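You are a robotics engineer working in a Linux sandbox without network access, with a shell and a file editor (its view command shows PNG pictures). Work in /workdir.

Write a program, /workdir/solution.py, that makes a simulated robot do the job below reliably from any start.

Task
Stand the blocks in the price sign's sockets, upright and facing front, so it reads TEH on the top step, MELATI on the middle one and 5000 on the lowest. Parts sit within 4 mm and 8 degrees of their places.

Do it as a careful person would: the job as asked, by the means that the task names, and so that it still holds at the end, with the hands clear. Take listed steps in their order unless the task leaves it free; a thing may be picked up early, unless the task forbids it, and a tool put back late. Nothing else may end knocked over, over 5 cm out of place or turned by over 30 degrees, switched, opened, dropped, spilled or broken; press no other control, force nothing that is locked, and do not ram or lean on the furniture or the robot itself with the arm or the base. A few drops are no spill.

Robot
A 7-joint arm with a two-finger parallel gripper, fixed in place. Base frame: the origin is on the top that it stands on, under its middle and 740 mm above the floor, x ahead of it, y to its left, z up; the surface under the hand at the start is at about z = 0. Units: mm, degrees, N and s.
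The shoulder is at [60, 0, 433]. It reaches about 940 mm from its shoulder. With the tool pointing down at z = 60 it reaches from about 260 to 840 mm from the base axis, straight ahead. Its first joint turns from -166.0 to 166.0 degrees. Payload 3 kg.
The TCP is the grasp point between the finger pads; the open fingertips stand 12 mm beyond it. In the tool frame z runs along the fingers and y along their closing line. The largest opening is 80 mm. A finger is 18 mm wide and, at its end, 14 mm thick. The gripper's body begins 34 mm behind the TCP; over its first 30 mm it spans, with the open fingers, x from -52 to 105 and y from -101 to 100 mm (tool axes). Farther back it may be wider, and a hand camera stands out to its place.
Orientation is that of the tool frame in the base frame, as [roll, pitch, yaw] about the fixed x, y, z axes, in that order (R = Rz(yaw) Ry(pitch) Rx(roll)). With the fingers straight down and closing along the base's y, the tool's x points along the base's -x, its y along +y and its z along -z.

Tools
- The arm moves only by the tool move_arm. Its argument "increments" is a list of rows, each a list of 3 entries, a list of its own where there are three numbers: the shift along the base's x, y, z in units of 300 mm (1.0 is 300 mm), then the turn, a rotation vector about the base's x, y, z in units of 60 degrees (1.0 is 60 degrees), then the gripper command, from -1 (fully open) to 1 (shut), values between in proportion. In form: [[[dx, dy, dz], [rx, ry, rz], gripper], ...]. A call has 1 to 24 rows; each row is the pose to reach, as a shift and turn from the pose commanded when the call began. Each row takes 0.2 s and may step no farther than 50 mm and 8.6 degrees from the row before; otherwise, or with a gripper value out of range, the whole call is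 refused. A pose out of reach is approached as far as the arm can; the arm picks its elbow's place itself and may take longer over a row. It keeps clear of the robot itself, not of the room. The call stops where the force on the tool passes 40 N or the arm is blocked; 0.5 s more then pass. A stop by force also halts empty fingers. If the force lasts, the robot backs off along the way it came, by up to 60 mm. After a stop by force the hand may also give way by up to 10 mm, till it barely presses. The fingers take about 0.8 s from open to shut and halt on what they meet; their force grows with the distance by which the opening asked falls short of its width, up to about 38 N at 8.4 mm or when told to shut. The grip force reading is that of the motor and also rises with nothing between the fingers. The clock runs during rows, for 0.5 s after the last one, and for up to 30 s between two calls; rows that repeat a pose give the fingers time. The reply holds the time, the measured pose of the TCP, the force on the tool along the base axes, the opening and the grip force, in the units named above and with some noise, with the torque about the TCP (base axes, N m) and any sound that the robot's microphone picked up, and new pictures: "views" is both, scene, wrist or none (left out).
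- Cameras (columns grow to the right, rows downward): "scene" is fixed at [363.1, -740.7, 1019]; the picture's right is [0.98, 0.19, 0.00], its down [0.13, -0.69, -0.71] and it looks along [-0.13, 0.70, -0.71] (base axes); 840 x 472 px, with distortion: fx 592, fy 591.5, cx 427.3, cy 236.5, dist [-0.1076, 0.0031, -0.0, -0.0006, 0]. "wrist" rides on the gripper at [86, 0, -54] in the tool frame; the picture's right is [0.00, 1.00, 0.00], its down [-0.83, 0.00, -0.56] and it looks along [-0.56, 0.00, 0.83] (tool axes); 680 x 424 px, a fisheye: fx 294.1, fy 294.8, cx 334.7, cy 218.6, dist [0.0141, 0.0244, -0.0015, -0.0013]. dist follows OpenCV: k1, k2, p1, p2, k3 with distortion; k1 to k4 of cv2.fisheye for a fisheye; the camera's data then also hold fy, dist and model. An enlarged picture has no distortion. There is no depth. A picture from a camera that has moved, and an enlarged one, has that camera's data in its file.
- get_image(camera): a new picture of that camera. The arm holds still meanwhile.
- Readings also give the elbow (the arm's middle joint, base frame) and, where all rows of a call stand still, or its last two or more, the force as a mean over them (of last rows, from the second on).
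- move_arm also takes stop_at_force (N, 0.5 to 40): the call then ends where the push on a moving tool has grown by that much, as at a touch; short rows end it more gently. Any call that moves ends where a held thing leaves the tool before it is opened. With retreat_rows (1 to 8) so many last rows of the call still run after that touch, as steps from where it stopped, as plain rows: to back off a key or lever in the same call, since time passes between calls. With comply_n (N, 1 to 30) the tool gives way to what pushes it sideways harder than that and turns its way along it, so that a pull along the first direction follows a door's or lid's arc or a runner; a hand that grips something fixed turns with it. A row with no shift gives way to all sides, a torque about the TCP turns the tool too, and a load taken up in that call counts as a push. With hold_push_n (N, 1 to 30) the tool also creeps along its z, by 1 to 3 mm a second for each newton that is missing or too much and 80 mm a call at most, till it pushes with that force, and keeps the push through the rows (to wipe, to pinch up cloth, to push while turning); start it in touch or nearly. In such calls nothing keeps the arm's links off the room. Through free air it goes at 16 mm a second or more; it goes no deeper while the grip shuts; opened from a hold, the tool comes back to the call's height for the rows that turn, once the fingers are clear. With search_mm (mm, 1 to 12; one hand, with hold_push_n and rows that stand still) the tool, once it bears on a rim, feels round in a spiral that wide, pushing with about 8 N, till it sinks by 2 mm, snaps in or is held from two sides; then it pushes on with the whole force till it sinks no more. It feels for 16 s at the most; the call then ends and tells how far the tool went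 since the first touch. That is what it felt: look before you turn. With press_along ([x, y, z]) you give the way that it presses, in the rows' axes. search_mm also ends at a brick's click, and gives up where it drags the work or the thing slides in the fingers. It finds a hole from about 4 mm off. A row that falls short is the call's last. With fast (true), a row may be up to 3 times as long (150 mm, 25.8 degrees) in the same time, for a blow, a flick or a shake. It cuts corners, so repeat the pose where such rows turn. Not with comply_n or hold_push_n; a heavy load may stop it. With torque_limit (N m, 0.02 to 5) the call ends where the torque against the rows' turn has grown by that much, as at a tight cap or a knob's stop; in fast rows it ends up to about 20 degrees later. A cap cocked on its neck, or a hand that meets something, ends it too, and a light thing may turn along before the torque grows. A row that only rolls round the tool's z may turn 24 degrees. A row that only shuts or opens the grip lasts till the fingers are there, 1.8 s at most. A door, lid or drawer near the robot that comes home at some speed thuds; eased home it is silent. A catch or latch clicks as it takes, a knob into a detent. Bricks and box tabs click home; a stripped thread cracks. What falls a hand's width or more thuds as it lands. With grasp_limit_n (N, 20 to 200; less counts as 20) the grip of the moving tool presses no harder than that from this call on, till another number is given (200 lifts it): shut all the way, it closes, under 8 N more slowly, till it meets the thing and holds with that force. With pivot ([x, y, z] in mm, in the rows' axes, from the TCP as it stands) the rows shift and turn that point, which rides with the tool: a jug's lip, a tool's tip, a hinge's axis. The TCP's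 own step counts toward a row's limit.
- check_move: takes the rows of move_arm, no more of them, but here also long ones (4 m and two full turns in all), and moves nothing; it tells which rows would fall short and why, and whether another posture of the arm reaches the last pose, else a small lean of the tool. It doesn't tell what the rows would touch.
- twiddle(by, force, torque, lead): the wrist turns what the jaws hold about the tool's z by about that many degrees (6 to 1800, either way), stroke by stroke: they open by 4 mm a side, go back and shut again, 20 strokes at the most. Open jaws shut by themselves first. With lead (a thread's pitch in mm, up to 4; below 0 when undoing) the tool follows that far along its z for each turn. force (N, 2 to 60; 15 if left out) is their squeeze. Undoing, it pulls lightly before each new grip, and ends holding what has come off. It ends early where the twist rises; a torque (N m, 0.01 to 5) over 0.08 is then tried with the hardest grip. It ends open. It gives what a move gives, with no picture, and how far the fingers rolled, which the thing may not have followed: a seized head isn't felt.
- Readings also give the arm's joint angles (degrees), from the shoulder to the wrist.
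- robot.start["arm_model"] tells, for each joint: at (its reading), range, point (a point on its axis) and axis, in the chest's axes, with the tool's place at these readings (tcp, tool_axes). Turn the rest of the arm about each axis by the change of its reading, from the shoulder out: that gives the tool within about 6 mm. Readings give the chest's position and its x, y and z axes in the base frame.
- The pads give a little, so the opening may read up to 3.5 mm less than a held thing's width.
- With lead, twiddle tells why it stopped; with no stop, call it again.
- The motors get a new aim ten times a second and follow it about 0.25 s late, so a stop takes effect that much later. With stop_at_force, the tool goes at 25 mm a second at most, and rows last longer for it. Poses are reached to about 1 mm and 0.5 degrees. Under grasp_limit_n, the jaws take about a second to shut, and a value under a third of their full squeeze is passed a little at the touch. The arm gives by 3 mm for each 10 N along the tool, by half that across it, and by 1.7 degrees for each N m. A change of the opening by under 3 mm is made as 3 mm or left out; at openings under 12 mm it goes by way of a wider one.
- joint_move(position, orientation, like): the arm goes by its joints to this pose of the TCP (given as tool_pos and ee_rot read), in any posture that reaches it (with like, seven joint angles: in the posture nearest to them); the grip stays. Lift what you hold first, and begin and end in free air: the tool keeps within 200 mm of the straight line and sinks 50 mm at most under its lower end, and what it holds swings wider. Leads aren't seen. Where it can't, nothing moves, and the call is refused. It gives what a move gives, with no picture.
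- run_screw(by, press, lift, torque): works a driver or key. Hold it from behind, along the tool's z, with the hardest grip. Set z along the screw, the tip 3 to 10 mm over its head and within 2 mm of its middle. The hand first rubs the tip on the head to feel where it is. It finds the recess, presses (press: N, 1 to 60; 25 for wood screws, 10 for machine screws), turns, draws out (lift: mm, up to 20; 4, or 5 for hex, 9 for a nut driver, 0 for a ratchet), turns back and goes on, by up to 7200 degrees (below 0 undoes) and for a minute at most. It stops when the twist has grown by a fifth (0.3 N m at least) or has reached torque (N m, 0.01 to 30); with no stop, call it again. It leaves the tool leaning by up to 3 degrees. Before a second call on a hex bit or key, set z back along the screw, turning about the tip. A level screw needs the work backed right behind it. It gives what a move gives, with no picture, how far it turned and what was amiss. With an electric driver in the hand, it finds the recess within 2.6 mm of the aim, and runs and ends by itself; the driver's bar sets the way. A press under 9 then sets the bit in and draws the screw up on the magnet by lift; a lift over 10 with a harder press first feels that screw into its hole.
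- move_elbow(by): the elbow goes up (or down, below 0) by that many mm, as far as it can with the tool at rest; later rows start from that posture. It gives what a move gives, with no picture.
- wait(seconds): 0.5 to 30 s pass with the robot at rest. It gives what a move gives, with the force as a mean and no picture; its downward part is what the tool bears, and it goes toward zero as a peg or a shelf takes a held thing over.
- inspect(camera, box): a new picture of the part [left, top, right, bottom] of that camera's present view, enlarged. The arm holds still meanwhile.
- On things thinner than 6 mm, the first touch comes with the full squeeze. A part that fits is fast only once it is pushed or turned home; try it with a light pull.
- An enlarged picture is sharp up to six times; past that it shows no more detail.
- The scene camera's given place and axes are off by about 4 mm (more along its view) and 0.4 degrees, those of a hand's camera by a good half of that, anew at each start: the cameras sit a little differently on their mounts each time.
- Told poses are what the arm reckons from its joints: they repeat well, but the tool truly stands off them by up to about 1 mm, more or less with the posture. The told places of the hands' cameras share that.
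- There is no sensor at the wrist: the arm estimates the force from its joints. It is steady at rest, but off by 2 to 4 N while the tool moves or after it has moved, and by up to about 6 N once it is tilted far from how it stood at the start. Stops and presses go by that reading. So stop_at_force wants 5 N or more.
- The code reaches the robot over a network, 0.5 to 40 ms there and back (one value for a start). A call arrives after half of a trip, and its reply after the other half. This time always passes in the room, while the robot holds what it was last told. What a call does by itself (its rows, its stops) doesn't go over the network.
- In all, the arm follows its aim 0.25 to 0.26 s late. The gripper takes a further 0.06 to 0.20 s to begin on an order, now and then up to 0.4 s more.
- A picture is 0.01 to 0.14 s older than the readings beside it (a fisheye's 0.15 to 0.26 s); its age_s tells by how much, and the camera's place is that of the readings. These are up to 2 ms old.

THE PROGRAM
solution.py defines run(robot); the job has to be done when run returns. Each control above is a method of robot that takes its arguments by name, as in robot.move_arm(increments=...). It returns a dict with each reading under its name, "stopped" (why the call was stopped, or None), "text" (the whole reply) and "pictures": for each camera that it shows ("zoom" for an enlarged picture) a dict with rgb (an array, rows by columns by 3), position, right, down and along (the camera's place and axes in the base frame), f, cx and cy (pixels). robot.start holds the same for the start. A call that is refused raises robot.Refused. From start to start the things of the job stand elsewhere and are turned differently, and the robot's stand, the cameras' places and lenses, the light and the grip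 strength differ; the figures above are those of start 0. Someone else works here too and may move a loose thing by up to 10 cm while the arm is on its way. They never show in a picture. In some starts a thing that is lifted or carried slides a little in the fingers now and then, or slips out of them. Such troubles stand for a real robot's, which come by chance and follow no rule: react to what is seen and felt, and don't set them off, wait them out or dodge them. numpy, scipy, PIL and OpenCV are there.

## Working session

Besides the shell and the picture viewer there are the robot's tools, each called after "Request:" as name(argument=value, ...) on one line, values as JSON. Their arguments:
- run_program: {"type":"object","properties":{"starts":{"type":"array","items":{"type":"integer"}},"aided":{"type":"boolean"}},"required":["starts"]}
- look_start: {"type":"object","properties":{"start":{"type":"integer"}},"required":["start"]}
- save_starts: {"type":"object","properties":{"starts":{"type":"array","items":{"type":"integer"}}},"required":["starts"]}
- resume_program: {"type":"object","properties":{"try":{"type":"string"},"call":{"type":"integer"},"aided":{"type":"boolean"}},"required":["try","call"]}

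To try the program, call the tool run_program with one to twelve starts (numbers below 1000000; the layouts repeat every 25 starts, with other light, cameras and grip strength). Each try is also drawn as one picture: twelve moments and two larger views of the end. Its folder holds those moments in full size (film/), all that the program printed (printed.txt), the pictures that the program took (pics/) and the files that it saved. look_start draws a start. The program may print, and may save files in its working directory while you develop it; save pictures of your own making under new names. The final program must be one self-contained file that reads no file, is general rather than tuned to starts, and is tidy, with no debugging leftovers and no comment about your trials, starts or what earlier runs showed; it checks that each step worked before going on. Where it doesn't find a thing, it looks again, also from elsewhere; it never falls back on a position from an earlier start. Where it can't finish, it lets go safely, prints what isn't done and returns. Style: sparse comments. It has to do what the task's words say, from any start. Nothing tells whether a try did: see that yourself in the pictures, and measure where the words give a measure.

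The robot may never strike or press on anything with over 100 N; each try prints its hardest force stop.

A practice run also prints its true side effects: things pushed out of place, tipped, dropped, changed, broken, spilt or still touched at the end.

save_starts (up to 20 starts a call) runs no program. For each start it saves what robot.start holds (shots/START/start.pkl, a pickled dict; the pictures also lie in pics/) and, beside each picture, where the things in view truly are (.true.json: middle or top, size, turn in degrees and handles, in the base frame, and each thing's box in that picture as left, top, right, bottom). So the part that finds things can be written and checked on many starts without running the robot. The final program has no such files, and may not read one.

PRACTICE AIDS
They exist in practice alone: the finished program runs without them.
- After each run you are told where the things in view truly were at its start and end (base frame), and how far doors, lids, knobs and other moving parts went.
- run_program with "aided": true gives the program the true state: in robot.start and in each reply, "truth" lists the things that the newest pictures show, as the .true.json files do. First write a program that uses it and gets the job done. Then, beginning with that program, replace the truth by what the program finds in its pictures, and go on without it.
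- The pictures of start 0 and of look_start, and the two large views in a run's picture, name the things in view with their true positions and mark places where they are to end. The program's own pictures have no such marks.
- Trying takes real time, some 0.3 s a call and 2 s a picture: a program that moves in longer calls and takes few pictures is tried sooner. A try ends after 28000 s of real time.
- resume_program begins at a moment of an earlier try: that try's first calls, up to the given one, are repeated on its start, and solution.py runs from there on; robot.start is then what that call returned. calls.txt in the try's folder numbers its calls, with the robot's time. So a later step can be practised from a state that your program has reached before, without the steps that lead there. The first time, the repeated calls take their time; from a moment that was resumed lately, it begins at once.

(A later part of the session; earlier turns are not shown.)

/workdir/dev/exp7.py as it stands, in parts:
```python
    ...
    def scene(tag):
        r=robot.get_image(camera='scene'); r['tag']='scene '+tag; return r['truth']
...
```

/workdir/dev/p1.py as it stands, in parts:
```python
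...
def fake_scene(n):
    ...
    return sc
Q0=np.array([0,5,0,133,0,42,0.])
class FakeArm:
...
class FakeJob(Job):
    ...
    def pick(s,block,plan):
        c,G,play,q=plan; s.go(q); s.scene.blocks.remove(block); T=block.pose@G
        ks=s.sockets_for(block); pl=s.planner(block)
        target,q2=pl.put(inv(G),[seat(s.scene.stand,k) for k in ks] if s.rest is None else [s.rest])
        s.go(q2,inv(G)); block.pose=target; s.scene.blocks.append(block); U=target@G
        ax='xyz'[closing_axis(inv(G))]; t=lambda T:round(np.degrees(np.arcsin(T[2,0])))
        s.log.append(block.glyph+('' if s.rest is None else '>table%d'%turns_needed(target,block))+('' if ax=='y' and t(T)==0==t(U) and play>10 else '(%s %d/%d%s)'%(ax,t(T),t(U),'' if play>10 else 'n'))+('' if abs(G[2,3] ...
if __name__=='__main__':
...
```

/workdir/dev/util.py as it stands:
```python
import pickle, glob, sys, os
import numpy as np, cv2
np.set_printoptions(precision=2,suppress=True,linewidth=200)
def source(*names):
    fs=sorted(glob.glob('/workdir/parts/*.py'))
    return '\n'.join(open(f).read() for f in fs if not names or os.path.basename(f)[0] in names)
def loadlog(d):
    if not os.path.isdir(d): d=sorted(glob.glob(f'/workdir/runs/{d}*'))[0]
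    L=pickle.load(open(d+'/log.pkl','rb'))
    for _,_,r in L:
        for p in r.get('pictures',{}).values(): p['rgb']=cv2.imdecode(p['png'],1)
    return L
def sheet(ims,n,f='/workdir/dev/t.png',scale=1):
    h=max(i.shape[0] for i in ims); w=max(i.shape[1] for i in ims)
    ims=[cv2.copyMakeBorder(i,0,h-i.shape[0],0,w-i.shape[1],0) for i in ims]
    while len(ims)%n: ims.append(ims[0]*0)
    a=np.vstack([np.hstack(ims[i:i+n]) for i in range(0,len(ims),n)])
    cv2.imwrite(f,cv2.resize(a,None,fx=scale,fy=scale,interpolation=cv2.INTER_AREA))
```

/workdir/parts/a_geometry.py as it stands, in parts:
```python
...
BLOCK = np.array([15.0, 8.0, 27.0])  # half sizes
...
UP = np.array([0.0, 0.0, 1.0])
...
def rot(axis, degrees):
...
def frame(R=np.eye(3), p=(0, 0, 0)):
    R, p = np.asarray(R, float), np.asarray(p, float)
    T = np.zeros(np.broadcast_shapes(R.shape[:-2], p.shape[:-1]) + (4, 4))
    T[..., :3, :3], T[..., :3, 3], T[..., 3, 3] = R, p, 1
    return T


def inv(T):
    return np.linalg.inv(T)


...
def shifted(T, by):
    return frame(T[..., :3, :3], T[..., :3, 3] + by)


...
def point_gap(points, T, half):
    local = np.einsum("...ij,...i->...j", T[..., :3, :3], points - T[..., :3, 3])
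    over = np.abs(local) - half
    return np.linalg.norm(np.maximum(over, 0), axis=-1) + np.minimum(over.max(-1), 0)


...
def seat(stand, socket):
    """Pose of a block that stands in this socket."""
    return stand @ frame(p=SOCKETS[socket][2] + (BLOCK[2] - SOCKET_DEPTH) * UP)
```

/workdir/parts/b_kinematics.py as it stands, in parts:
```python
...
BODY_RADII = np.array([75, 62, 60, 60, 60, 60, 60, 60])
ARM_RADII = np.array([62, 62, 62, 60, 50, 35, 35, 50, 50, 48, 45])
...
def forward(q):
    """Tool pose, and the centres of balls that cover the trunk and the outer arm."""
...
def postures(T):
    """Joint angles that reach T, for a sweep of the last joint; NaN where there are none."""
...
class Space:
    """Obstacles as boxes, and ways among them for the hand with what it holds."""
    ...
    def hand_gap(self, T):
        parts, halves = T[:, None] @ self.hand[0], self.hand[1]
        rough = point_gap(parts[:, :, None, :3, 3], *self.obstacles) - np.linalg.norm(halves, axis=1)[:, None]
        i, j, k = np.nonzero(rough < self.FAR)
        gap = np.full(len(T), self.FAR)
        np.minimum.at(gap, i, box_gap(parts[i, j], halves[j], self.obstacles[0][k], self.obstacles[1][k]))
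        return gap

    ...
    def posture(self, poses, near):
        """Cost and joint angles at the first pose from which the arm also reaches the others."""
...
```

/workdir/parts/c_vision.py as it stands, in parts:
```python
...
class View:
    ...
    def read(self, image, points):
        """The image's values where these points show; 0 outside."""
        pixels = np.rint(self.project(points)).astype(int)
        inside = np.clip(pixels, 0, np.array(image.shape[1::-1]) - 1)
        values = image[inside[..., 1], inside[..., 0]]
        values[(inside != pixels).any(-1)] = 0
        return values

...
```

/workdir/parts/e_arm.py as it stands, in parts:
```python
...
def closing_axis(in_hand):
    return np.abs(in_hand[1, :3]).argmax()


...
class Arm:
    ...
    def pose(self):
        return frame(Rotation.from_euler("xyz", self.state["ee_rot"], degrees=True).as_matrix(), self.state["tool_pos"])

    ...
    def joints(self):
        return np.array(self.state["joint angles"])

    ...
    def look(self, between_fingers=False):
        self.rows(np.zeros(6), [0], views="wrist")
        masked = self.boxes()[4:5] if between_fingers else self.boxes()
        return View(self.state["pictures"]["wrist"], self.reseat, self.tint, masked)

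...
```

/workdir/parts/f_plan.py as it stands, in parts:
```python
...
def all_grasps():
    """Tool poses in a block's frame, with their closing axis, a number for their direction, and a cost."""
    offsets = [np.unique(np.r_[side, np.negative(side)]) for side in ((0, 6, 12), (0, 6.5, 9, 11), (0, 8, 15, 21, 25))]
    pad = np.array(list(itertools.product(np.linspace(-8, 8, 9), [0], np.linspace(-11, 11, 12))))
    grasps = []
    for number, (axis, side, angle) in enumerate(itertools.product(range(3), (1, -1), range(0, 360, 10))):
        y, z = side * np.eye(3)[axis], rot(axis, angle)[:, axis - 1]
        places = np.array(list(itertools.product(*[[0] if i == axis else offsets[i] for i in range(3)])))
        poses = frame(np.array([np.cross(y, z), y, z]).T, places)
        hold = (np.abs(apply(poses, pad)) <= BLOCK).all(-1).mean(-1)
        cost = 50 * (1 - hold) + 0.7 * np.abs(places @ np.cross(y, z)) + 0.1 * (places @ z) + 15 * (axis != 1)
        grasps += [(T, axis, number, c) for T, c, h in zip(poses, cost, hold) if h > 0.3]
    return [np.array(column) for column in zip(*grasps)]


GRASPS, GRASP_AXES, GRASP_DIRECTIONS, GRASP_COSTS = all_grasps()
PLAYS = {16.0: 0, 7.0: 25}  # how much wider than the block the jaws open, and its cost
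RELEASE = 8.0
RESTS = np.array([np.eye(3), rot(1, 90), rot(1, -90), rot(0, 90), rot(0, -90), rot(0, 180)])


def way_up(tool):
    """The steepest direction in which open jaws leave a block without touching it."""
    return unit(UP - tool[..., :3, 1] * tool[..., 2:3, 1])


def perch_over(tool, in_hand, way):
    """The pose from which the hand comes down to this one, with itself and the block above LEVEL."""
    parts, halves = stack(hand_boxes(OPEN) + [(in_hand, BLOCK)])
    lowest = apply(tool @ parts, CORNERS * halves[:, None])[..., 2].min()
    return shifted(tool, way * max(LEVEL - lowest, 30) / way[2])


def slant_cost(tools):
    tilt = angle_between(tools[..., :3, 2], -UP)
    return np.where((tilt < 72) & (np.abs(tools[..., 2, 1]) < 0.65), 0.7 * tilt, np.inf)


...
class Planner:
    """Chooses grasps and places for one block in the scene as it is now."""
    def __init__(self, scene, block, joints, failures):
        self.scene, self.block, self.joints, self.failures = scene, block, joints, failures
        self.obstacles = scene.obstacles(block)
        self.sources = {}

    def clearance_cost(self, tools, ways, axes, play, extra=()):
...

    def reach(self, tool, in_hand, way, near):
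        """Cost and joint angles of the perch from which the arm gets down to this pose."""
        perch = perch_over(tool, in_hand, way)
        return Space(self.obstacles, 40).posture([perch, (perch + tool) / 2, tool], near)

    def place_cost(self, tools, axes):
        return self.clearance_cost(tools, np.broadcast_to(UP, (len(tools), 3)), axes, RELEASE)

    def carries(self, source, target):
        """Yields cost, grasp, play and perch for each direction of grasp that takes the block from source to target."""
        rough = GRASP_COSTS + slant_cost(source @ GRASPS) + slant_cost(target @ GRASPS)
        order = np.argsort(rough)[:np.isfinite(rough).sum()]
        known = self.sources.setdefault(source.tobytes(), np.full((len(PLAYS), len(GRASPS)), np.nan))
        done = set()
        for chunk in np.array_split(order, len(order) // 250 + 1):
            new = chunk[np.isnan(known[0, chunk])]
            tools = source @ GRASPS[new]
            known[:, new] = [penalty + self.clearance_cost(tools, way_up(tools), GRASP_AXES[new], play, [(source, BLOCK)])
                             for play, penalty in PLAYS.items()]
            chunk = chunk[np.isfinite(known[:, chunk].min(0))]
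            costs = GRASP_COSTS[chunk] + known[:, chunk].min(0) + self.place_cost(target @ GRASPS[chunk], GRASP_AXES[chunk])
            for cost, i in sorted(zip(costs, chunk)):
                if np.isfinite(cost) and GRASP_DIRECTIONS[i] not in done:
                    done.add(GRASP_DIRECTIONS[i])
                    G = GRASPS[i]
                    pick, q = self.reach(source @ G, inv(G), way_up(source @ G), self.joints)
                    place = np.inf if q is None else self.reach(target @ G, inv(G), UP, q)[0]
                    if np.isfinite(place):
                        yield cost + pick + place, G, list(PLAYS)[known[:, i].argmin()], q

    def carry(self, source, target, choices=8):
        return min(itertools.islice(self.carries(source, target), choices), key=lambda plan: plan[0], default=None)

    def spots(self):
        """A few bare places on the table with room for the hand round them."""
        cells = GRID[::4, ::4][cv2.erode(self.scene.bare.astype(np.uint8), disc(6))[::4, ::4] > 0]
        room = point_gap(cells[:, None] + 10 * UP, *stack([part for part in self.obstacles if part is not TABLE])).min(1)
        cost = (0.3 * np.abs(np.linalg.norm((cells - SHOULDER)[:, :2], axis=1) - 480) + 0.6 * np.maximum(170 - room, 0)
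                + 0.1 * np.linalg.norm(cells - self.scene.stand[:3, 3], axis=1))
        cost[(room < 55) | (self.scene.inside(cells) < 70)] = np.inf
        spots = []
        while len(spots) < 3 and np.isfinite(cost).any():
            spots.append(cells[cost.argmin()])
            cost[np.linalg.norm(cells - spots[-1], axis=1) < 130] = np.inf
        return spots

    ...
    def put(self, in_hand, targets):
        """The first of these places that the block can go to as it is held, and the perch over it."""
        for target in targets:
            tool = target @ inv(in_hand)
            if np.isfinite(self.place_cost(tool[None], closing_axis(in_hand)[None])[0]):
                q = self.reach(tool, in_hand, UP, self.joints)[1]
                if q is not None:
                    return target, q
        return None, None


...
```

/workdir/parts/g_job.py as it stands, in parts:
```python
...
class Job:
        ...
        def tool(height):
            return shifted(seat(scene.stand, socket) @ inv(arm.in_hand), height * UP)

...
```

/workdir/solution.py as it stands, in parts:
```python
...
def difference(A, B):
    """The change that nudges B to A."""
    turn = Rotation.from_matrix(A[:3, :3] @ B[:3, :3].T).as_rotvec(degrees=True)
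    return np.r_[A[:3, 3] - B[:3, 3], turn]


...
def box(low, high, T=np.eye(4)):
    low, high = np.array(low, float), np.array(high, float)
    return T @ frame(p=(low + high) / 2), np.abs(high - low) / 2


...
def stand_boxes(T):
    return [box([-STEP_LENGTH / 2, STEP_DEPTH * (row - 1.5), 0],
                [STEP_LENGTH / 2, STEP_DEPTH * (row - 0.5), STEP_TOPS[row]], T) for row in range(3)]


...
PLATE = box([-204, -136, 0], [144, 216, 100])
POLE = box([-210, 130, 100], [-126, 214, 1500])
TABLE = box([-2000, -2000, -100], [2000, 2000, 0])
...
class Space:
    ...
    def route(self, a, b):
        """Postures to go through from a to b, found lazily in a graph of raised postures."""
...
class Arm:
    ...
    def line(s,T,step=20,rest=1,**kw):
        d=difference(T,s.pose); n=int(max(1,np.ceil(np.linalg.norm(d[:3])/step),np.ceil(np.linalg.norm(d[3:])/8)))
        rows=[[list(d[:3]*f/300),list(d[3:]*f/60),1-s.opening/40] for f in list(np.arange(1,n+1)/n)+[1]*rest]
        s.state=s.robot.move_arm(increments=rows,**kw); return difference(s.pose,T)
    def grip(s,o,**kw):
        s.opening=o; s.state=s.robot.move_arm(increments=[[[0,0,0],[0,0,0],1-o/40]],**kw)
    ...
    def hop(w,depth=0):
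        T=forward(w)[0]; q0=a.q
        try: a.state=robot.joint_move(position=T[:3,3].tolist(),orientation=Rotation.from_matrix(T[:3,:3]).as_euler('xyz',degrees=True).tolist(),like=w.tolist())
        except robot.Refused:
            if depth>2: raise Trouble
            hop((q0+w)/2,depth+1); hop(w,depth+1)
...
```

View /workdir/dev/t.png

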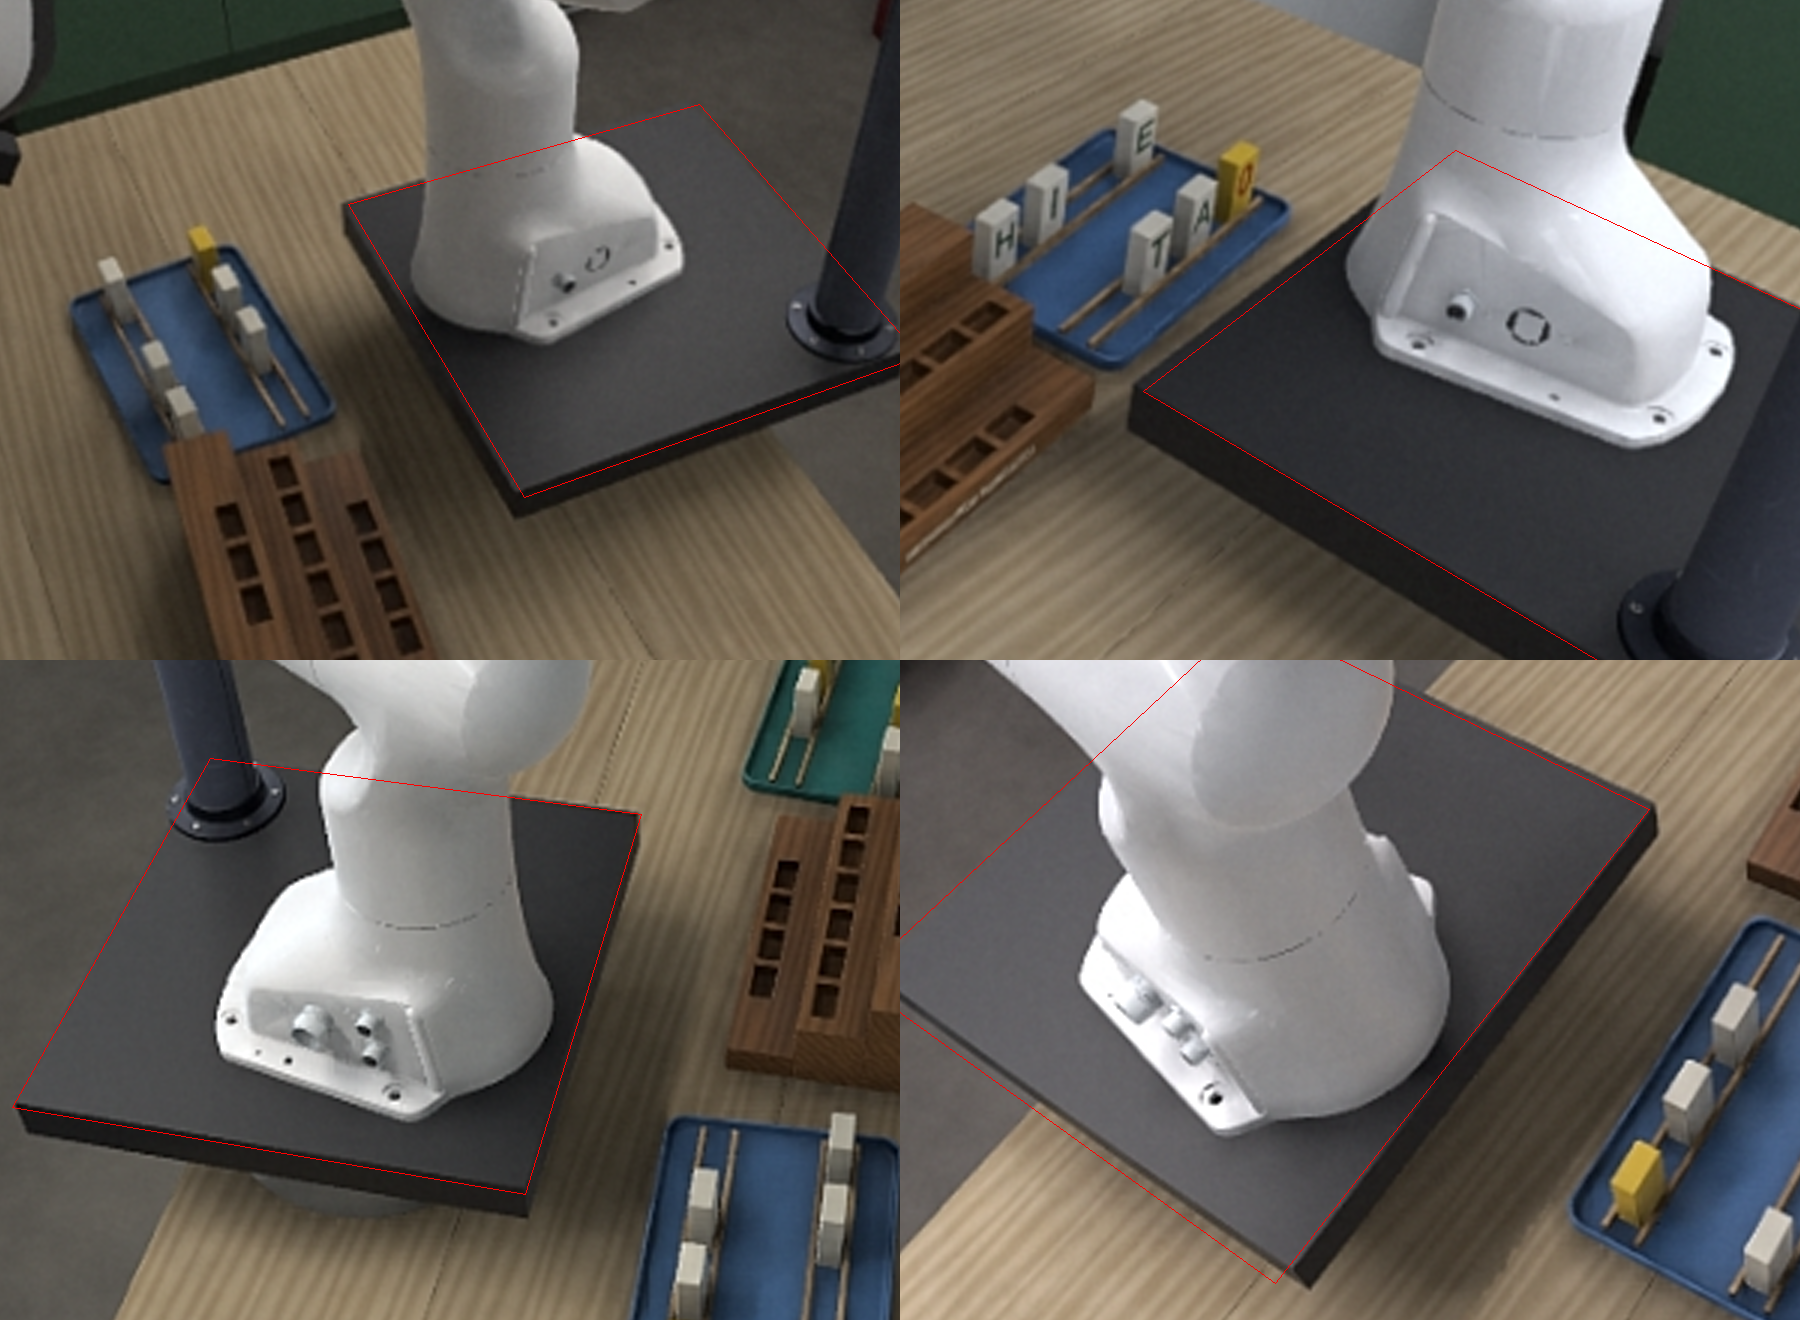

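```bash
cd /workdir; python3 - <<'E'
import re
p='parts/f_plan.py'; s=open(p).read()
s=s.replace("(0, 8, 15, 21, 25))]","(0, 8, 15, 21, 24))]")
s=s.replace("RELEASE = 8.0\n","RELEASE = 8.0\nSHORT = 5.0  # where the palm has no room, a block is let go this much short of the socket's floor\n")
old=s[s.index("    def reach(self"):s.index("    def carry(self")]
new='''    def reach(self, tool, in_hand, way, near):
        """Cost and joint angles of the perch from which the arm gets down to this pose."""
        perch = perch_over(tool, in_hand, way)
        effort, q = Space(self.obstacles, 40).posture([perch, (perch + tool) / 2, tool], near)
        return 0.4 * effort, q

    def pick_costs(self, source, grasps, axes):
        tools = source @ grasps
        return [penalty + self.clearance_cost(tools, way_up(tools), axes, play, [(source, BLOCK)])
                for play, penalty in PLAYS.items()]

    def place_costs(self, target, grasps, axes):
        ways, in_socket = np.tile(UP, (len(grasps), 1)), target[2, 3] > BLOCK[2] + 1
        return [6 * short + self.clearance_cost(shifted(target @ grasps, short * UP), ways, axes, RELEASE)
                for short in (0, SHORT * in_socket)]

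    def cached(self, costs, pose, chosen):
        known = self.known.setdefault((costs, pose.tobytes()), np.full((2, len(GRASPS)), np.nan))
        new = chosen[np.isnan(known[0, chosen])]
        known[:, new] = costs(pose, GRASPS[new], GRASP_AXES[new])
        return known

    def carries(self, source, target):
        """Yields cost, grasp, play and perch for each direction of grasp that takes the block from source to target."""
        rough = GRASP_COSTS + slant_cost(source @ GRASPS) + slant_cost(target @ GRASPS)
        order = np.argsort(rough)[:np.isfinite(rough).sum()]
        done = set()
        for chunk in np.array_split(order, len(order) // 400 + 1):
            placing = self.cached(self.place_costs, target, chunk).min(0)
            chunk = chunk[np.isfinite(placing[chunk])]
            picking = self.cached(self.pick_costs, source, chunk)
            for cost, i in sorted(zip((GRASP_COSTS + placing + picking.min(0))[chunk], chunk)):
                if np.isfinite(cost) and GRASP_DIRECTIONS[i] not in done:
                    done.add(GRASP_DIRECTIONS[i])
                    G = GRASPS[i]
                    pick, q = self.reach(source @ G, inv(G), way_up(source @ G), self.joints)
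                    place = np.inf if q is None else self.reach(target @ G, inv(G), UP, q)[0]
                    if np.isfinite(place):
                        yield cost + pick + place, G, list(PLAYS)[picking[:, i].argmin()], q

'''
s=s.replace(old,new).replace("self.sources = {}","self.known = {}")
s=s.replace('''            tool = target @ inv(in_hand)
            if np.isfinite(self.place_cost(tool[None], closing_axis(in_hand)[None])[0]):
                q = self.reach(tool, in_hand, UP, self.joints)[1]''','''            if np.isfinite(self.place_costs(target, inv(in_hand)[None], closing_axis(in_hand)[None])).any():
                q = self.reach(target @ inv(in_hand), in_hand, UP, self.joints)[1]''')
s=s.replace('''+ 0.1 * np.linalg.norm(cells - self.scene.stand[:3, 3], axis=1))''','''+ 0.1 * np.linalg.norm(cells - self.scene.stand[:3, 3], axis=1) + 0.5 * np.maximum(60 - cells[:, 0], 0))''')
open(p,'w').write(s)
p='dev/p1.py'; s=open(p).read()
s=s.replace("Q0=np.array([0,5,0,133,0,42,0.])","Q0=np.array([59.3,5,2,133,0,42,61.5])")
s=s.replace("s.log.append(block.glyph+","s.log.append(block.glyph+('^' if np.argmin(pl.place_costs(target,G[None],closing_axis(inv(G))[None])) else '')+")
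open(p,'w').write(s)
E
cd dev; (timeout 560 python3 p1.py 3 14 13 0 1 2 4 5 6 7 8 9 10 > o1.txt 2>&1 &) ; timeout 560 python3 p1.py 22 23 24 11 12 15 16 17 18 19 20 21 > o2.txt 2>&1; sleep 30; cat o1.txt o2.txt
```

```text
3 left [] 20s 5(y 10/10):24 0(y -10/-10):24 0:21 0>table0(y 10/10):8 0^:24 M E L A(y -20/-20) T:21 I T(x -10/-10):8 E H
14 left [2, 4, 5, 6, 7, 8, 9, 10, 11, 12] 46s 5:21 0^:24 0>table0 0(x 10/10):8 A>table0(y 10/10):8 NOROUTE E>table0(y -10/-10):8 T>table0(x -10/-10):0
13 left [] 19s 5:21 0(y -10/-10):24 0:21 0(y 10/10):24 M E L A(y 10/10) T I T(y 30/30) E H
0 left [] 22s 5:21 0:21 0(y -10/-10):24 0>table0 0(y -10/-10):24 M E(y 10/10) L A(y -10/-10) T I T(x -10/-10):8 E(y -20/-20):8 H(y 10/10):8
1 left [] 18s 5:21 0(y 10/10):24 0(y -10/-10):24 0>table0(y -20/-20):8 0:21 M E L A(y 10/10) T(y 20/20) I(y -10/-10) T(x -10/-10):8 E H
2 left [] 18s 5:21 0:21 0:21 0>table0(x 30/30):21 0(y 10/10):24 M E L A(y -10/-10) T(y 10/10) I(y 10/10) T(y 10/10):8 E H(y 10/10):8
4 left [] 18s 5:21 0:21 0(y 10/10):24 0>table0(x 30/30):21 0(y 10/10):24 M E L A(y -10/-10) T(y 10/10) I(y -10/-10) T(y -10/-10):8 E H
5 left [] 18s 5(y -10/-10):24 0:21 0:21 0>table0(x 30/30):21 0(y 10/10):24 M E L A(y -10/-10) T I T(y -10/-10):8 E H
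6 left [] 19s 5:21 0:21 0(y -10/-10):24 0^(y -20/-20):24 M E(y 20/20) L A(y -10/-10) T:21 I T(x -10/-10):8 E(y -10/-10):8 H(y 10/10):8
7 left [] 16s 5^(y -20/-20):24 0:21 0:21 0(y 10/10):24 M(y -10/-10) E L(y -20/-20) A(y 10/10) T I T(x -10/-10):8 E H
8 left [] 14s 5:21 0:21 0(y -10/-10):24 0(y -10/-10):24 M E L A(y -10/-10) T(y 20/20) I(y -10/-10) T(x -10/-10):8 E H
9 left [] 16s 5^(y -20/-20):24 0:21 0:21 0(y 10/10):24 M E L(y -20/-20) A(y -10/-10) T I(y 20/20) T(y -10/-10):8 E H
10 left [] 17s 5(y -10/-10):24 0:21 0:21 0>table0(x 30/30):21 0(y 10/10):24 M E L(y -10/-10) A(y 20/20) T I T(y -10/-10):8 E H
22 left [] 16s 5(y -10/-10):24 0:21 0:21 0>table0(y 50/50):0 0(y 10/10):24 M E L A(y -10/-10) T I T(y -10/-10):8 E H
23 left [0, 4, 5, 6, 7, 8, 9, 10, 11, 12] 47s 0(x 30/30):24 0(y 10/10):24 0^(y -20/-20):24 NOROUTE M>table0 NOROUTE NOROUTE L>table0
24 left [] 18s 5^(y -20/-20):24 0:21 0:21 0>table0(x -40/-40):21 0:21 M E L(y -10/-10) A T(y 10/10) I T(y -10/-10):8 E H
11 left [] 18s 5^(y -20/-20):24 0:21 0:21 0^(y -20/-20):24 M(y 10/10) E L(y 20/20) A(y 10/10) T I T(y -10/-10):8 E H(y 10/10):8
12 left [] 16s 5^(y -20/-20):24 0:21 0:21 0(y 10/10):24 M E L(y -10/-10) A(y -10/-10) T I T(y 10/10):8 E H(y -10/-10):8
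15 left [] 19s 5:21 0(y 10/10):24 0:21 0>table0(y -10/-10):21 0:21 M E L A(y 10/10):21 T I(y 10/10) T(x -10/-10):8 E H(y 10/10):8
16 left [] 18s 5(y -10/-10):24 0:21 0:21 0>table0(x 30/30):21 0(y 10/10):24 M E L(y -10/-10) A(y -10/-10) T I T(y -10/-10):8 E H
17 left [] 18s 5:21 0:21 0:21 0>table0(y 20/20):8 0:21 M E L A(y 10/10) T(y 20/20) I(y -10/-10) T(y -10/-10):8 E H
18 left [] 13s 5(y -10/-10):24 0:21 0:21 0^(y -20/-20):24 M E L(y -10/-10) A(y 20/20) T:21 I(y 10/10) T(y 10/10) E(y 10/10):8 H(y 10/10):8
19 left [] 21s 0:21 0:21 0(y 10/10):24 5>table0(y -30/-30) 5:21 M(y -10/-10) E L(y -20/-20) A(y 20/20) T I(y 10/10) T(y 10/10) E H(y 10/10):8
20 left [] 25s 5(y 10/10):24 0:21 0:21 0>table0(y -10/-10) 0(y -10/-10):24 M E L(y 10/10) T I(y 10/10) A>table0(x 30/30):21 A(y 10/10) T(x 30/30):8 E(y 10/10):8 H(y -10/-10):8
21 left [] 16s 5(y -10/-10):24 0:21 0:21 0(y 10/10):24 M E L(y -10/-10) A(y -10/-10) T:21 I T(y -10/-10) E(y 10/10):8 H
```

```bash
cd /workdir/dev; cat > p4.py <<'E'
from p1 import *
def parts(sp,q):
    T,body,arm=forward(q)
    room=point_gap(arm[:,:,None],*sp.obstacles).min(2)-ARM_RADII-10
    hand=point_gap(body[:,:,None],(T[:,None]@sp.hand[0])[:,None],sp.hand[1]).min(2)-BODY_RADII
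    own=np.linalg.norm(body[:,:,None]-arm[:,None,4:],axis=-1)-BODY_RADII[:,None]-ARM_RADII[4:]
    return np.c_[room.min(1),hand.min(1)-28,own.min((1,2))-22,arm[:,0,2]-380]
for n,k in ((14,2),(14,3),(23,0),(23,1),(23,2)):
  sc=fake_scene(n); b=sc.blocks[0]; pl=Planner(sc,b,Q0,[]); S=seat(sc.stand,k); print(n,k,S[:3,3])
  for tilt in (-20,-10,0,10,20):
   for side in (0,180):
    x=6*np.sign(tilt)
    G=frame(rot(1,tilt)@rot(2,side)@rot(1,180),[x,0,24]); T=S@G; sp=Space(pl.obstacles,24)
    o=''
    for U in (shifted(T,5*UP),perch_over(T,inv(G),UP)):
        q=postures(U); q=q[np.isfinite(q[:,0])]
        if len(q): P_=parts(sp,q); i=P_.min(1).argmax(); o+=' | %s %s'%(P_[i].round(),q[i].round())
        else: o+=' | none'
    print('  ',tilt,side,sp.hand_gap(np.array([T,shifted(T,5*UP)])).round(1),o)
E
python3 p4.py; cat exp5.py exp4.py | head -70
```

```text
14 2 [242.56 173.13  41.  ]
   -20 0 [-1.2 -0. ]  | [105.  93. 145. 182.] [  87.   50.  -40.  136. -136.  -28.  -75.] | [ 83. 100.  61. 375.] [  32.  -12.   18.  171.  -13.   38. -204.]
   -20 180 [-1.2 -0. ]  | [105.  91.  97. 289.] [-103.  -28.  159.  164.    2.    8.  -30.] | [ 83. 100.  61. 375.] [ 32. -12.  18. 171. -13.  38. -24.]
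   -10 0 [-1.6  0.6]  | [112.  75. 150. 274.] [ 41.  36.  21. 149. 110. -18.  45.] | [234.  69. -35. 327.] [ -72.   44.  100.  171.  -69.   57. -171.]
   -10 180 [-1.6  0.6]  | [112.  75. 124. 241.] [-111.  -38.  151.  144. -131.  -14.   90.] | [234.  69. -35. 327.] [-72.  44. 100. 171. -69.  57.   9.]
   0 0 [-1.  4.]  | [114.  49. 115. 282.] [  29.   31.    1.  150. -139.    1.  -96.] | [146.  61.  80. 349.] [ -90.  -10.  127.  152. -160.  -23.  -66.]
   0 180 [-1.  4.]  | [114.  49. 122. 278.] [  36.   32.   -1.  147. -152.   -1.  102.] | [144.  58.  77. 347.] [ -86.  -10.  123.  153. -157.  -23.  111.]
   10 0 [-5.1 -0.5]  | [110.  26.  55. 262.] [ -33.   43.   38.  158. -134.   21. -132.] | [175.  38.  50. 366.] [-106.   -2.  129.  161. -142.  -17.  -99.]
   10 180 [-5.1 -0.5]  | [110.  26.  55. 262.] [ -33.   43.   38.  158. -134.   21.   48.] | [175.  38.  50. 366.] [-106.   -2.  129.  161. -142.  -17.   81.]
   20 0 [-5.8 -5.7]  | [ 95.   8.  42. 223.] [ -48.   53.   40.  158. -147.   21. -135.] | [221.  19.   0. 369.] [ -72.   13.   79.  168. -129.   -9. -129.]
   20 180 [-5.8 -5.7]  | [102.   8.  64. 304.] [  40.   25.    2.  159.  145.   23. -189.] | [221.  19.   0. 369.] [ -72.   13.   79.  168. -129.   -9.   51.]
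14 3 [239.25 135.27  41.  ]
   -20 0 [-4.4 -3.3]  | [105.  57. 139. 205.] [-101.  -45.  146.  140. -144.  -21.  -72.] | [227.  46. -33. 314.] [ 108.  -48.  -80.  171.  -68.   70. -171.]
   -20 180 [-4.4 -3.3]  | [105.  57. 109. 179.] [ -91.  -51.  133.  145. -120.  -26.   84.] | [227.  46. -33. 314.] [108. -48. -80. 171. -68.  70.   9.]
   -10 0 [-4.5 -0.5]  | [111.  42. 121. 269.] [ 56.  34.   3. 149. 132.  -8.  21.] | [175.  50. 114. 355.] [ 24.  10.  26. 152. 159. -29. -15.]
   -10 180 [-4.5 -0.5]  | [112.  42. 121. 273.] [  57.   34.    3.  152.  122.   -7. -147.] | [175.  50. 114. 355.] [  24.   10.   26.  152.  159.  -29. -195.]
   0 0 [-1.  4.]  | [112.  18.  95. 287.] [  17.   30.    5.  154. -144.    4.  -99.] | [149.  21.  39. 355.] [ -78.   -8.  108.  157. -159.  -21.  -75.]
   0 180 [-1.  4.]  | [112.  18.  36. 284.] [ 151.  -37. -144.  161. -121.   24.   39.] | [149.  21.  39. 355.] [ -78.   -8.  108.  157. -159.  -21.  105.]
   10 0 [-5.5 -0.5]  | [108.  -4.  22. 248.] [ 129.  -47. -140.  163. -134.   26. -147.] | [185.   8.  19. 371.] [-100.    2.  116.  164. -149.  -16.  -99.]
   10 180 [-5.5 -0.5]  | [108.  -4.  66. 280.] [ -23.   36.   28.  157. -150.   13.   66.] | [185.   8.  19. 371.] [-100.    2.  116.  164. -149.  -16.   81.]
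   20 0 [-9.1 -5.9]  | [100. -19.  48. 303.] [  3.  29.  21. 159. 152.  17. -36.] | [214.  -7. -15. 371.] [ -86.   11.   81.  170. -131.  -12. -138.]
   20 180 [-9.1 -5.9]  | [100. -19.  29. 246.] [ 135.  -46. -145.  158. -159.   14.   57.] | [214.  -7. -15. 371.] [ -86.   11.   81.  170. -131.  -12.   42.]
23 0 [249. -40.  41.]
   -20 0 [-0.9  4.1]  | [ 18. -16.  25.  67.] [118.  70. -40. 168. 120.  47.  48.] | [191.  -1.  46. 365.] [-13.   6.  42. 168. 128. -27.  -9.]
   -20 180 [-0.9  4.1]  | [ 18. -16.  25.  67.] [ -62.  -70.  140.  168.  120.   47. -132.] | [191.  -1.  46. 365.] [ -13.    6.   42.  168.  128.  -27. -189.]
   -10 0 [4.1 4.5]  | [112. -16.  33. 218.] [ 70.  43. -34. 163. 131.  20.   0.] | [165.  -4.  -3. 370.] [-79.   1.  92. 165. 148. -20. -45.]
   -10 180 [4.1 4.5]  | [112. -16.  33. 218.] [  70.   43.  -34.  163.  131.   20. -180.] | [187.  -4.  -4. 376.] [ -81.   15.  100.  171.  121.  -29. -192.]
   0 0 [3.6 4. ]  | [114. -16.  23. 101.] [ 99.  65. -49. 171. 128.  59.  18.] | [175.  -8.  -1. 375.] [-106.    7.  102.  163.  158.  -20.  -72.]
   0 180 [3.6 4. ]  | [114. -16.  39. 263.] [  45.   33.  -28.  163.  131.   20. -201.] | [175.  -8.  -1. 375.] [-106.    7.  102.  163.  158.  -20.  108.]
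   10 0 [3.4 3.4]  | [112. -13.  60. 224.] [-118.  -42.  134.  168.  118.   44.   -9.] | [235.   2.  31. 359.] [-152.   -5.  117.  163. -147.  -24. -156.]
   10 180 [3.4 3.4]  | [111. -13.  74. 275.] [ -57.   35.   15.  155. -147.    3.   15.] | [231.   2.  81. 364.] [ -23.    3.   -9.  161. -156.  -23.   36.]
   20 0 [-0.9  3.3]  | [105. -10.  86. 306.] [-28.  27.  15. 163. 105.  13. -30.] | [227.   7.  64. 355.] [ -70.   11.   30.  158. -158.  -27. -150.]
   20 180 [-0.9  3.3]  | [ 94. -10.  20. 255.] [ -80.   40.   19.  160. -110.    3.  -42.] | [227.   7.  64. 355.] [ -70.   11.   30.  158. -158.  -27.   30.]
23 1 [248.34 -77.99  41.  ]
   -20 0 [-0.9  3.8]  | [ 94. -16.  39. 186.] [ 67.  49. -31. 160. 137.  13.  -6.] | [188.  -2.  52. 366.] [-14.   4.  34. 171. 122. -25. -12.]
   -20 180 [-0.9  3.8]  | [105. -16.  60. 279.] [  13.   30.  -24.  160. -138.   13.   42.] | [188.  -2.  52. 366.] [ -14.    4.   34.  171.  122.  -25. -192.]
   -10 0 [3.4 3.9]  | [112. -13.   3. 283.] [  87.  -40. -136.  168. -127.   41. -195.] | [168.  -1.   0. 368.] [-84.  -1.  86. 164. 151. -18. -60.]
   -10 180 [3.4 3.9]  | [111. -13.  48. 157.] [ -99.  -54.  138.  166.  128.   35. -174.] | [173.  -1.  -2. 365.] [-93.  -3.  92. 163. 158. -18. 111.]
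   0 0 [3. 4.]  | [114.  -7.  40.  60.] [-87. -72. 131. 171. 128.  66.  12.] | [224.  -6.  10. 360.] [-120.   -7.   90.  161. -160.  -20. -138.]
   0 180 [3. 4.]  | [114.  -7.  75. 292.] [ -51.   30.   11.  158. -143.    9.   12.] | [224.  -6.  10. 360.] [-120.   -7.   90.  161. -160.  -20.   42.]
   10 0 [2.7 2.8]  | [112.   3.  46. 134.] [ 70.  59. -54. 168. 118.  63.  -6.] | [235.  15.  92. 359.] [ -25.    6.  -15.  158. -158.  -25. -150.]
   10 180 [2.7 2.8]  | [112.   3.  46. 134.] [  70.   59.  -54.  168.  118.   63. -186.] | [235.  15.  92. 359.] [ -25.    6.  -15.  158. -158.  -25.   30.]
   20 0 [-0.9  2.6]  | [105.   9.  61. 137.] [ 59.  59. -57. 166. 109.  72. -12.] | none
   20 180 [-0.9  2.6]  | [104.   9. 106. 249.] [ -60.   39.    4.  149. -134.  -12.  -12.] | none
23 2 [ 247.68 -115.98   41.  ]
   -20 0 [-0.9  3.1]  | [ 89. -15.  36. 159.] [ 66.  54. -36. 161. 136.  20.  -9.] | [179.  -1.   9. 361.] [-128.   -4.  138.  170.  121.  -20.  -21.]
   -20 180 [-0.9  3.1]  | [ 89. -15.  36. 159.] [  66.   54.  -36.  161.  136.   20. -189.] | [179.  -1.   9. 361.] [-128.   -4.  138.  170.  121.  -20. -201.]
   -10 0 [2.7 3.2]  | [111.  -7.  54. 167.] [-114.  -53.  137.  164.  129.   32.   -9.] | [171.   5.  22. 368.] [-144.   -0.  136.  163.  147.  -18.  -66.]
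   -10 180 [2.7 3.2]  | [101.  -7.  30.  -2.] [ -78.  -82.  137.  170.  132.   66. -159.] | [223.   4.   6. 344.] [-111.  -17.   81.  162. -154.  -17.   36.]
   0 0 [2.3 4. ]  | [114.   7.  89. 283.] [-16.  30.  -4. 153. 150.   4. -78.] | [195.   5.  33. 371.] [-100.    8.   76.  158.  158.  -21.  -93.]
   0 180 [2.3 4. ]  | [114.   7.  29. 279.] [  77.  -39. -141.  163. -121.   27.  -36.] | [195.   5.  33. 371.] [-100.    8.   76.  158.  158.  -21.   87.]
   10 0 [2.3 2.3]  | [112.  26. 112. 296.] [-17.  27.  -3. 159. 107.  11. -36.] | [235.  36. 103. 350.] [ 160.   -9.  152.  154. -156.  -28. -159.]
   10 180 [2.3 2.3]  | [112.  26.  85. 157.] [-125.  -55.  125.  165.  111.   57. -195.] | [235.  36. 103. 350.] [ 160.   -9.  152.  154. -156.  -28.   21.]
   20 0 [-0.9  2.3]  | [105.  36. 123. 242.] [ -54.   40.   -4.  145. -133.  -18. -195.] | none
   20 180 [-0.9  2.3]  | [105.  36. 130. 244.] [ -62.   41.    8.  141. -157.  -16.   12.] | none
def run(robot):
    import pickle
    a=Arm.__new__(Arm); a.robot=robot; a.state=robot.start; data=[]
    def jm(w,depth=0):
        w=np.array(w,float); T=forward(w)[0]; q0=a.q
        try: a.state=robot.joint_move(position=T[:3,3].tolist(),orientation=Rotation.from_matrix(T[:3,:3]).as_euler('xyz',degrees=True).tolist(),like=list(map(float,w)))
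        except robot.Refused as e:
            data.append((0,q0,w)); print(' '*depth,'NO',q0.round(),w.round())
            if depth>3: return False
            return jm((q0+w)/2,depth+1) and jm(w,depth+1)
        data.append((1,q0,w)); print(' '*depth,'ok',q0.round(),w.round(),a.state['stopped']); return True
    h=a.q
    Q=postures(frame(pointing_down(90),[257,171,125])); Q=Q[np.isfinite(Q[:,0])]; Q=Q[(np.abs(Q[:,0]-45)<40)&(Q[:,1]>0)&(Q[:,4]<0)]
    w=Q[(np.abs(Q[:,6]-78)+.01*np.abs(Q[:,0]-45)).argmin()]
    jm(w); jm(h)
    stand=frame(rot(2,-90),[315,190,0]); S=Space(stand_boxes(stand)+[PLATE,POLE,box([-2000,-2000,-100],[2000,2000,60])],16,inv(frame(pointing_down(180),[0,0,18])))
    rng=np.random.default_rng(0); n=0
    while n<45:
        p=[rng.uniform(200,340),rng.uniform(-150,350),rng.uniform(125,200)]
        Q=postures(frame(pointing_down(rng.uniform(0,360),rng.choice([0,0,10,-10,20])),p)); Q=Q[np.isfinite(Q[:,0])]
        Q=Q[(Q[:,1]>-20)&(np.abs(Q[:,2])<70)]
        if not len(Q): continue
        w=Q[rng.integers(len(Q))]
        if S.arm_gap(w[None])[0]<10 or S.hand_gap(forward(w[None])[0])[0]<20 or np.abs(w-a.q).max()>130 or not S.hop_is_clear(a.q,w): continue
        n+=1; jm(w)
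    pickle.dump(data,open('hops.pkl','wb'))
def run(robot):
    a=Arm.__new__(Arm); a.robot=robot; a.state=robot.start
    def jm(w,tag=''):
        w=np.array(w,float); T=forward(w)[0]; t0=a.state['t']; dq=np.abs(w-a.q).max()
        TT=forward(np.linspace(a.q,w,30))[0]; t=angle_between(TT[:,:3,2],-UP); i='tilt %.1f %.1f max %.1f zmin %.0f'%(t[0],t[-1],t.max(),TT[:,2,3].min())
        try: a.state=robot.joint_move(position=T[:3,3].tolist(),orientation=Rotation.from_matrix(T[:3,:3]).as_euler('xyz',degrees=True).tolist(),like=list(map(float,w)))
        except robot.Refused as e: print(tag,'no',T[:3,3].round(),w.round(),i); return False
        print(tag,'ok',T[:3,3].round(),w.round(),i,'qerr %.0f dq %.0f dt %.1f'%(np.abs(a.q-w).max(),dq,a.state['t']-t0),a.state['stopped']); return True
    def at(p,R,j5):
        Q=postures(frame(R,p)); Q=Q[np.isfinite(Q[:,0])]; Q=Q[(np.abs(Q[:,0]-30)<70)&(Q[:,1]>-30)]
        return Q[(np.abs(Q[:,4]-j5)+.1*np.abs(Q[:,6]-a.q[6])).argmin()]
    D=pointing_down(180); p=[257,171,135]
    for j5 in (-84,-100,-116,-137,-159,-116,-84): jm(at(p,D,j5),'step')
    jm(at([400,150,230],D,0),'out')
    def fam(p,R):
        Q=postures(frame(R,p)); Q=Q[np.isfinite(Q[:,0])]; Q=Q[(Q[:,1]>0)&(Q[:,0]<75)&(Q[:,0]>-80)&(np.abs(Q[:,4])<100)]; return Q[np.argsort(Q[:,4])]
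    Q=fam([460,100,230],pointing_down(90)); mid=Q[np.abs(Q[:,4]).argmin()]
    jm(mid,'mid')
    for j5 in (-40,-55,-70,-85): jm(Q[np.abs(Q[:,4]-j5).argmin()],'swing'); jm(mid,'mid')
    p=[400,250,260]; jm(at(p,D,0))
    for t in (20,-30,0): jm(at(p,pointing_down(180,t),0),'tilt')
    jm(at([450,-20,200],D,0),'up')
    for z in (80,60,50): jm(at([450,-20,z],D,0),'low')
    jm(at([450,-20,200],D,0),'up')
    for z in (170,150,140): jm(at([365,190,z],D,0),'over stand')
```

```bash
cd /workdir; cat > dev/exp8.py <<'E'
def run(robot):
    a=Arm(robot); stand=frame(rot(2,-91),[306,-98,0]); obst=[PLATE,POLE,TABLE]+stand_boxes(stand)
    room=[PLATE,POLE,TABLE]; a.grip(16)
    def gaps(q):
        sp=Space(obst,16); T,body,arm=forward(q[None])
        hand=point_gap(body[:,:,None],(T[:,None]@sp.hand[0])[:,None],sp.hand[1]).min(2)-BODY_RADII
        own=np.linalg.norm(body[:,:,None]-arm[:,None,4:],axis=-1)-BODY_RADII[:,None]-ARM_RADII[4:]
        return 'hand %.0f(%d) own %.0f'%(hand.min(),hand.argmin(),own.min())
    def chk(T):
        c=difference(T,a.aim); r=robot.check_move(increments=[[(c[:3]/300).tolist(),(c[3:]/60).tolist(),0.6]]); return r['text'].replace('\n',' | ')[:330]
    for k,tilt,side in ((0,0,180),(0,0,0),(0,10,180),(1,0,180),(1,10,0)):
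        G=frame(rot(1,tilt)@rot(2,side)@rot(1,180),[6*np.sign(tilt),0,24]); T=shifted(seat(stand,k)@G,5*UP); pe=shifted(T,95*UP)
        print('==',k,tilt,side,T[:3,3].round())
        for out in (25,35,45,60):
            o=np.array([out,0,0.]); c,q=Space(room,16).posture([shifted(pe,o),shifted(T,o)],a.joints)
            if q is not None: break
        print(out,c,q)
        if q is None: continue
        try:
            way=Space(obst+[box([-2000,-2000,0],[2000,2000,95])],16).route(a.joints,q)
            for w in way: a.hop(w)
        except Exception as e: print('hop fail',e); continue
        print(' at',a.pose[:3,3].round(),a.joints.round(),gaps(a.joints)); home=a.aim
        print(' chk perch:',chk(pe))
        ok=a.line(pe,10); print(' perch',ok,a.pose[:3,3].round(1),a.joints.round(),gaps(a.joints),a.state['stopped'])
        if ok:
            print(' chk low:',chk(T))
            ok=a.line(T,25,stop_at_force=9); print(' low',ok,a.pose[:3,3].round(1),np.round(a.state['ee_rot'],1),a.joints.round(),gaps(a.joints),a.state['stopped'],a.state['wrist_force'])
            if not ok: print(a.state['text'][:400])
            a.look(); robot.get_image(camera='scene')
            a.line(pe)
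        else: print(a.state['text'][:400])
        a.line(home)
E
cat parts/[a-f]*.py dev/exp8.py dev/log.py > solution.py
```

```text
(no output)
```

Request:
run_program(starts=[23], aided=true)

```text
start 23: the program ran to its end; ended at 54 s after 49 calls; force stops 0; side effects: none; picture: runs/017_start23/film.png
truly, at the start (base frame, mm): stepped sign stand middle [306.0, -98.0, 45.0], turned -91.0 degrees; letter block middle [245.0, -373.0, 31.0], turned -83.0 degrees; letter block middle [275.0, 175.0, 31.0], turned -87.0 degrees; letter block middle [323.0, -306.0, 31.0], turned -83.0 degrees; letter block middle [358.0, 237.0, 31.0], turned -87.0 degrees; letter block middle [343.0, -478.0, 31.0], turned -83.0 degrees; letter block middle [270.0, 291.0, 31.0], turned -87.0 degrees; letter block middle [252.0, -431.0, 31.0], turned -83.0 degrees; letter block middle [363.0, 121.0, 31.0], turned -87.0 degrees; letter block middle [330.0, -363.0, 31.0], turned -83.0 degrees; number block middle [355.0, 295.0, 31.0], turned -87.0 degrees; number block middle [273.0, 233.0, 31.0], turned -87.0 degrees; number block middle [259.0, -488.0, 31.0], turned -83.0 degrees; number block middle [360.0, 179.0, 31.0], turned -87.0 degrees; blue letter tray middle [294.0, -397.0, 7.0], turned -83.0 degrees
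truly, at the end (base frame, mm): stepped sign stand middle [306.0, -98.0, 45.0], turned -91.0 degrees; letter block middle [245.0, -373.0, 31.0], turned -83.0 degrees; letter block middle [275.0, 175.0, 31.0], turned -87.0 degrees; letter block middle [323.0, -306.0, 31.0], turned -83.0 degrees; letter block middle [343.0, -478.0, 31.0], turned -83.0 degrees; letter block middle [270.0, 291.0, 31.0], turned -87.0 degrees; letter block middle [252.0, -431.0, 31.0], turned -83.0 degrees; letter block middle [363.0, 121.0, 31.0], turned -87.0 degrees; letter block middle [330.0, -363.0, 31.0], turned -83.0 degrees; number block middle [259.0, -488.0, 31.0], turned -83.0 degrees; number block middle [360.0, 179.0, 31.0], turned -87.0 degrees; teal letter tray middle [319.0, 206.0, 7.0], turned -87.0 degrees; blue letter tray middle [294.0, -397.0, 7.0], turned -83.0 degrees
 -0.1, 89.0]
wrist_force: [-0.1, -0.5, -0.5]
wrist_torque: [-0.31, 0.08, 0.04]
grip_width: 16.2
grasp_force: 0.2
joint angles: [4.4, 9.1, -26.1, 162.4, -155.6, -10.2, -134.5]
elbow: [185.0, -26.8, 733.2]
out of reach, approached as far as the arm can: row 1 (row 1: the arm would meet the robot's body; short by 21.0 mm and 0.0 degrees)
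joints a
== 0 10 180 [249. -46.  70.]
25 111.3438636264519 [ -14.27350153   13.65975039  -20.89554973  159.41407397 -134.95911565
  -18.71329563   12.        ]
 at [274. -46. 165.] [ -14.   14.  -21.  159. -135.  -19.   13.] hand 52(2) own 98
 chk perch: every row is in reach
 perch True [248.8 -45.9 165.2] [ -18.   12.  -21.  164. -134.  -17.    7.] hand 26(2) own 73 None
 chk low: would fall short: row 1 (row 1: the arm would meet the robot's body; short by 71.0 mm and 0.0 degrees; another posture of the arm reaches the last pose)
 low False [249.2 -46.1 140.8] [179.8   9.9 -90.9] [ -36.   16.   -8.  166. -122.  -11.  -11.] hand 24(0) own 63 None [1.1, 1.2, 0.4]
t: 27.2
tool_pos: [249.2, -46.1, 140.8]
ee_rot: [179.8, 9.9, -90.9]
wrist_force: [1.1, 1.2, 0.4]
wrist_torque: [-0.26, 0.17, -0.16]
grip_width: 16.2
grasp_force: 0.1
joint angles: [-35.9, 15.7, -7.6, 165.6, -121.9, -10.8, -10.7]
elbow: [187.1, -105.0, 715.1]
out of reach, approached as far as the arm can: row 2 (row 2: the arm would meet the robot's body; short by 24.0 mm and 0.0 degrees)
joints a
== 1 0 180 [248. -78.  70.]
25 82.04835986456706 [   6.5387997    12.70604616  -36.84993945  157.56360099 -147.82001653
  -14.3401155    30.        ]
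 at [274. -78. 165.] [   7.   13.  -37.  157. -148.  -15.   30.] hand 53(2) own 101
 chk perch: every row is in reach
 perch True [248.6 -77.4 164.7] [   5.   10.  -38.  161. -150.  -12.   28.] hand 28(2) own 78 None
 chk low: every row is in reach
 low True [248.7 -78.4  69.7] [179.8   0.  -90.8] [ -47.   30.    8.  157. -145.    7.   16.] hand 22(0) own 98 None [0.0, -0.1, 0.7]
== 1 10 0 [248. -84.  70.]
25 100.59495459557351 [ -27.11607482   15.43360164  -12.8714741   154.4293959  -145.68373122
  -20.12465732 -162.        ]
 at [274. -84. 165.] [ -30.   16.   -9.  154. -149.  -20. -158.] hand 60(2) own 131
 chk perch: every row is in reach
 perch True [248.6 -84.  165.4] [ -35.   14.   -8.  158. -149.  -18. -163.] hand 38(2) own 117 None
 chk low: every row is in reach
 low True [248.2 -84.   70.1] [-179.9  -10.    88.8] [ -61.   34.   11.  154. -139.   -0. -182.] hand 30(0) own 113 None [1.5, 0.8, 1.4]
real 62 s, cpu 1 s
```

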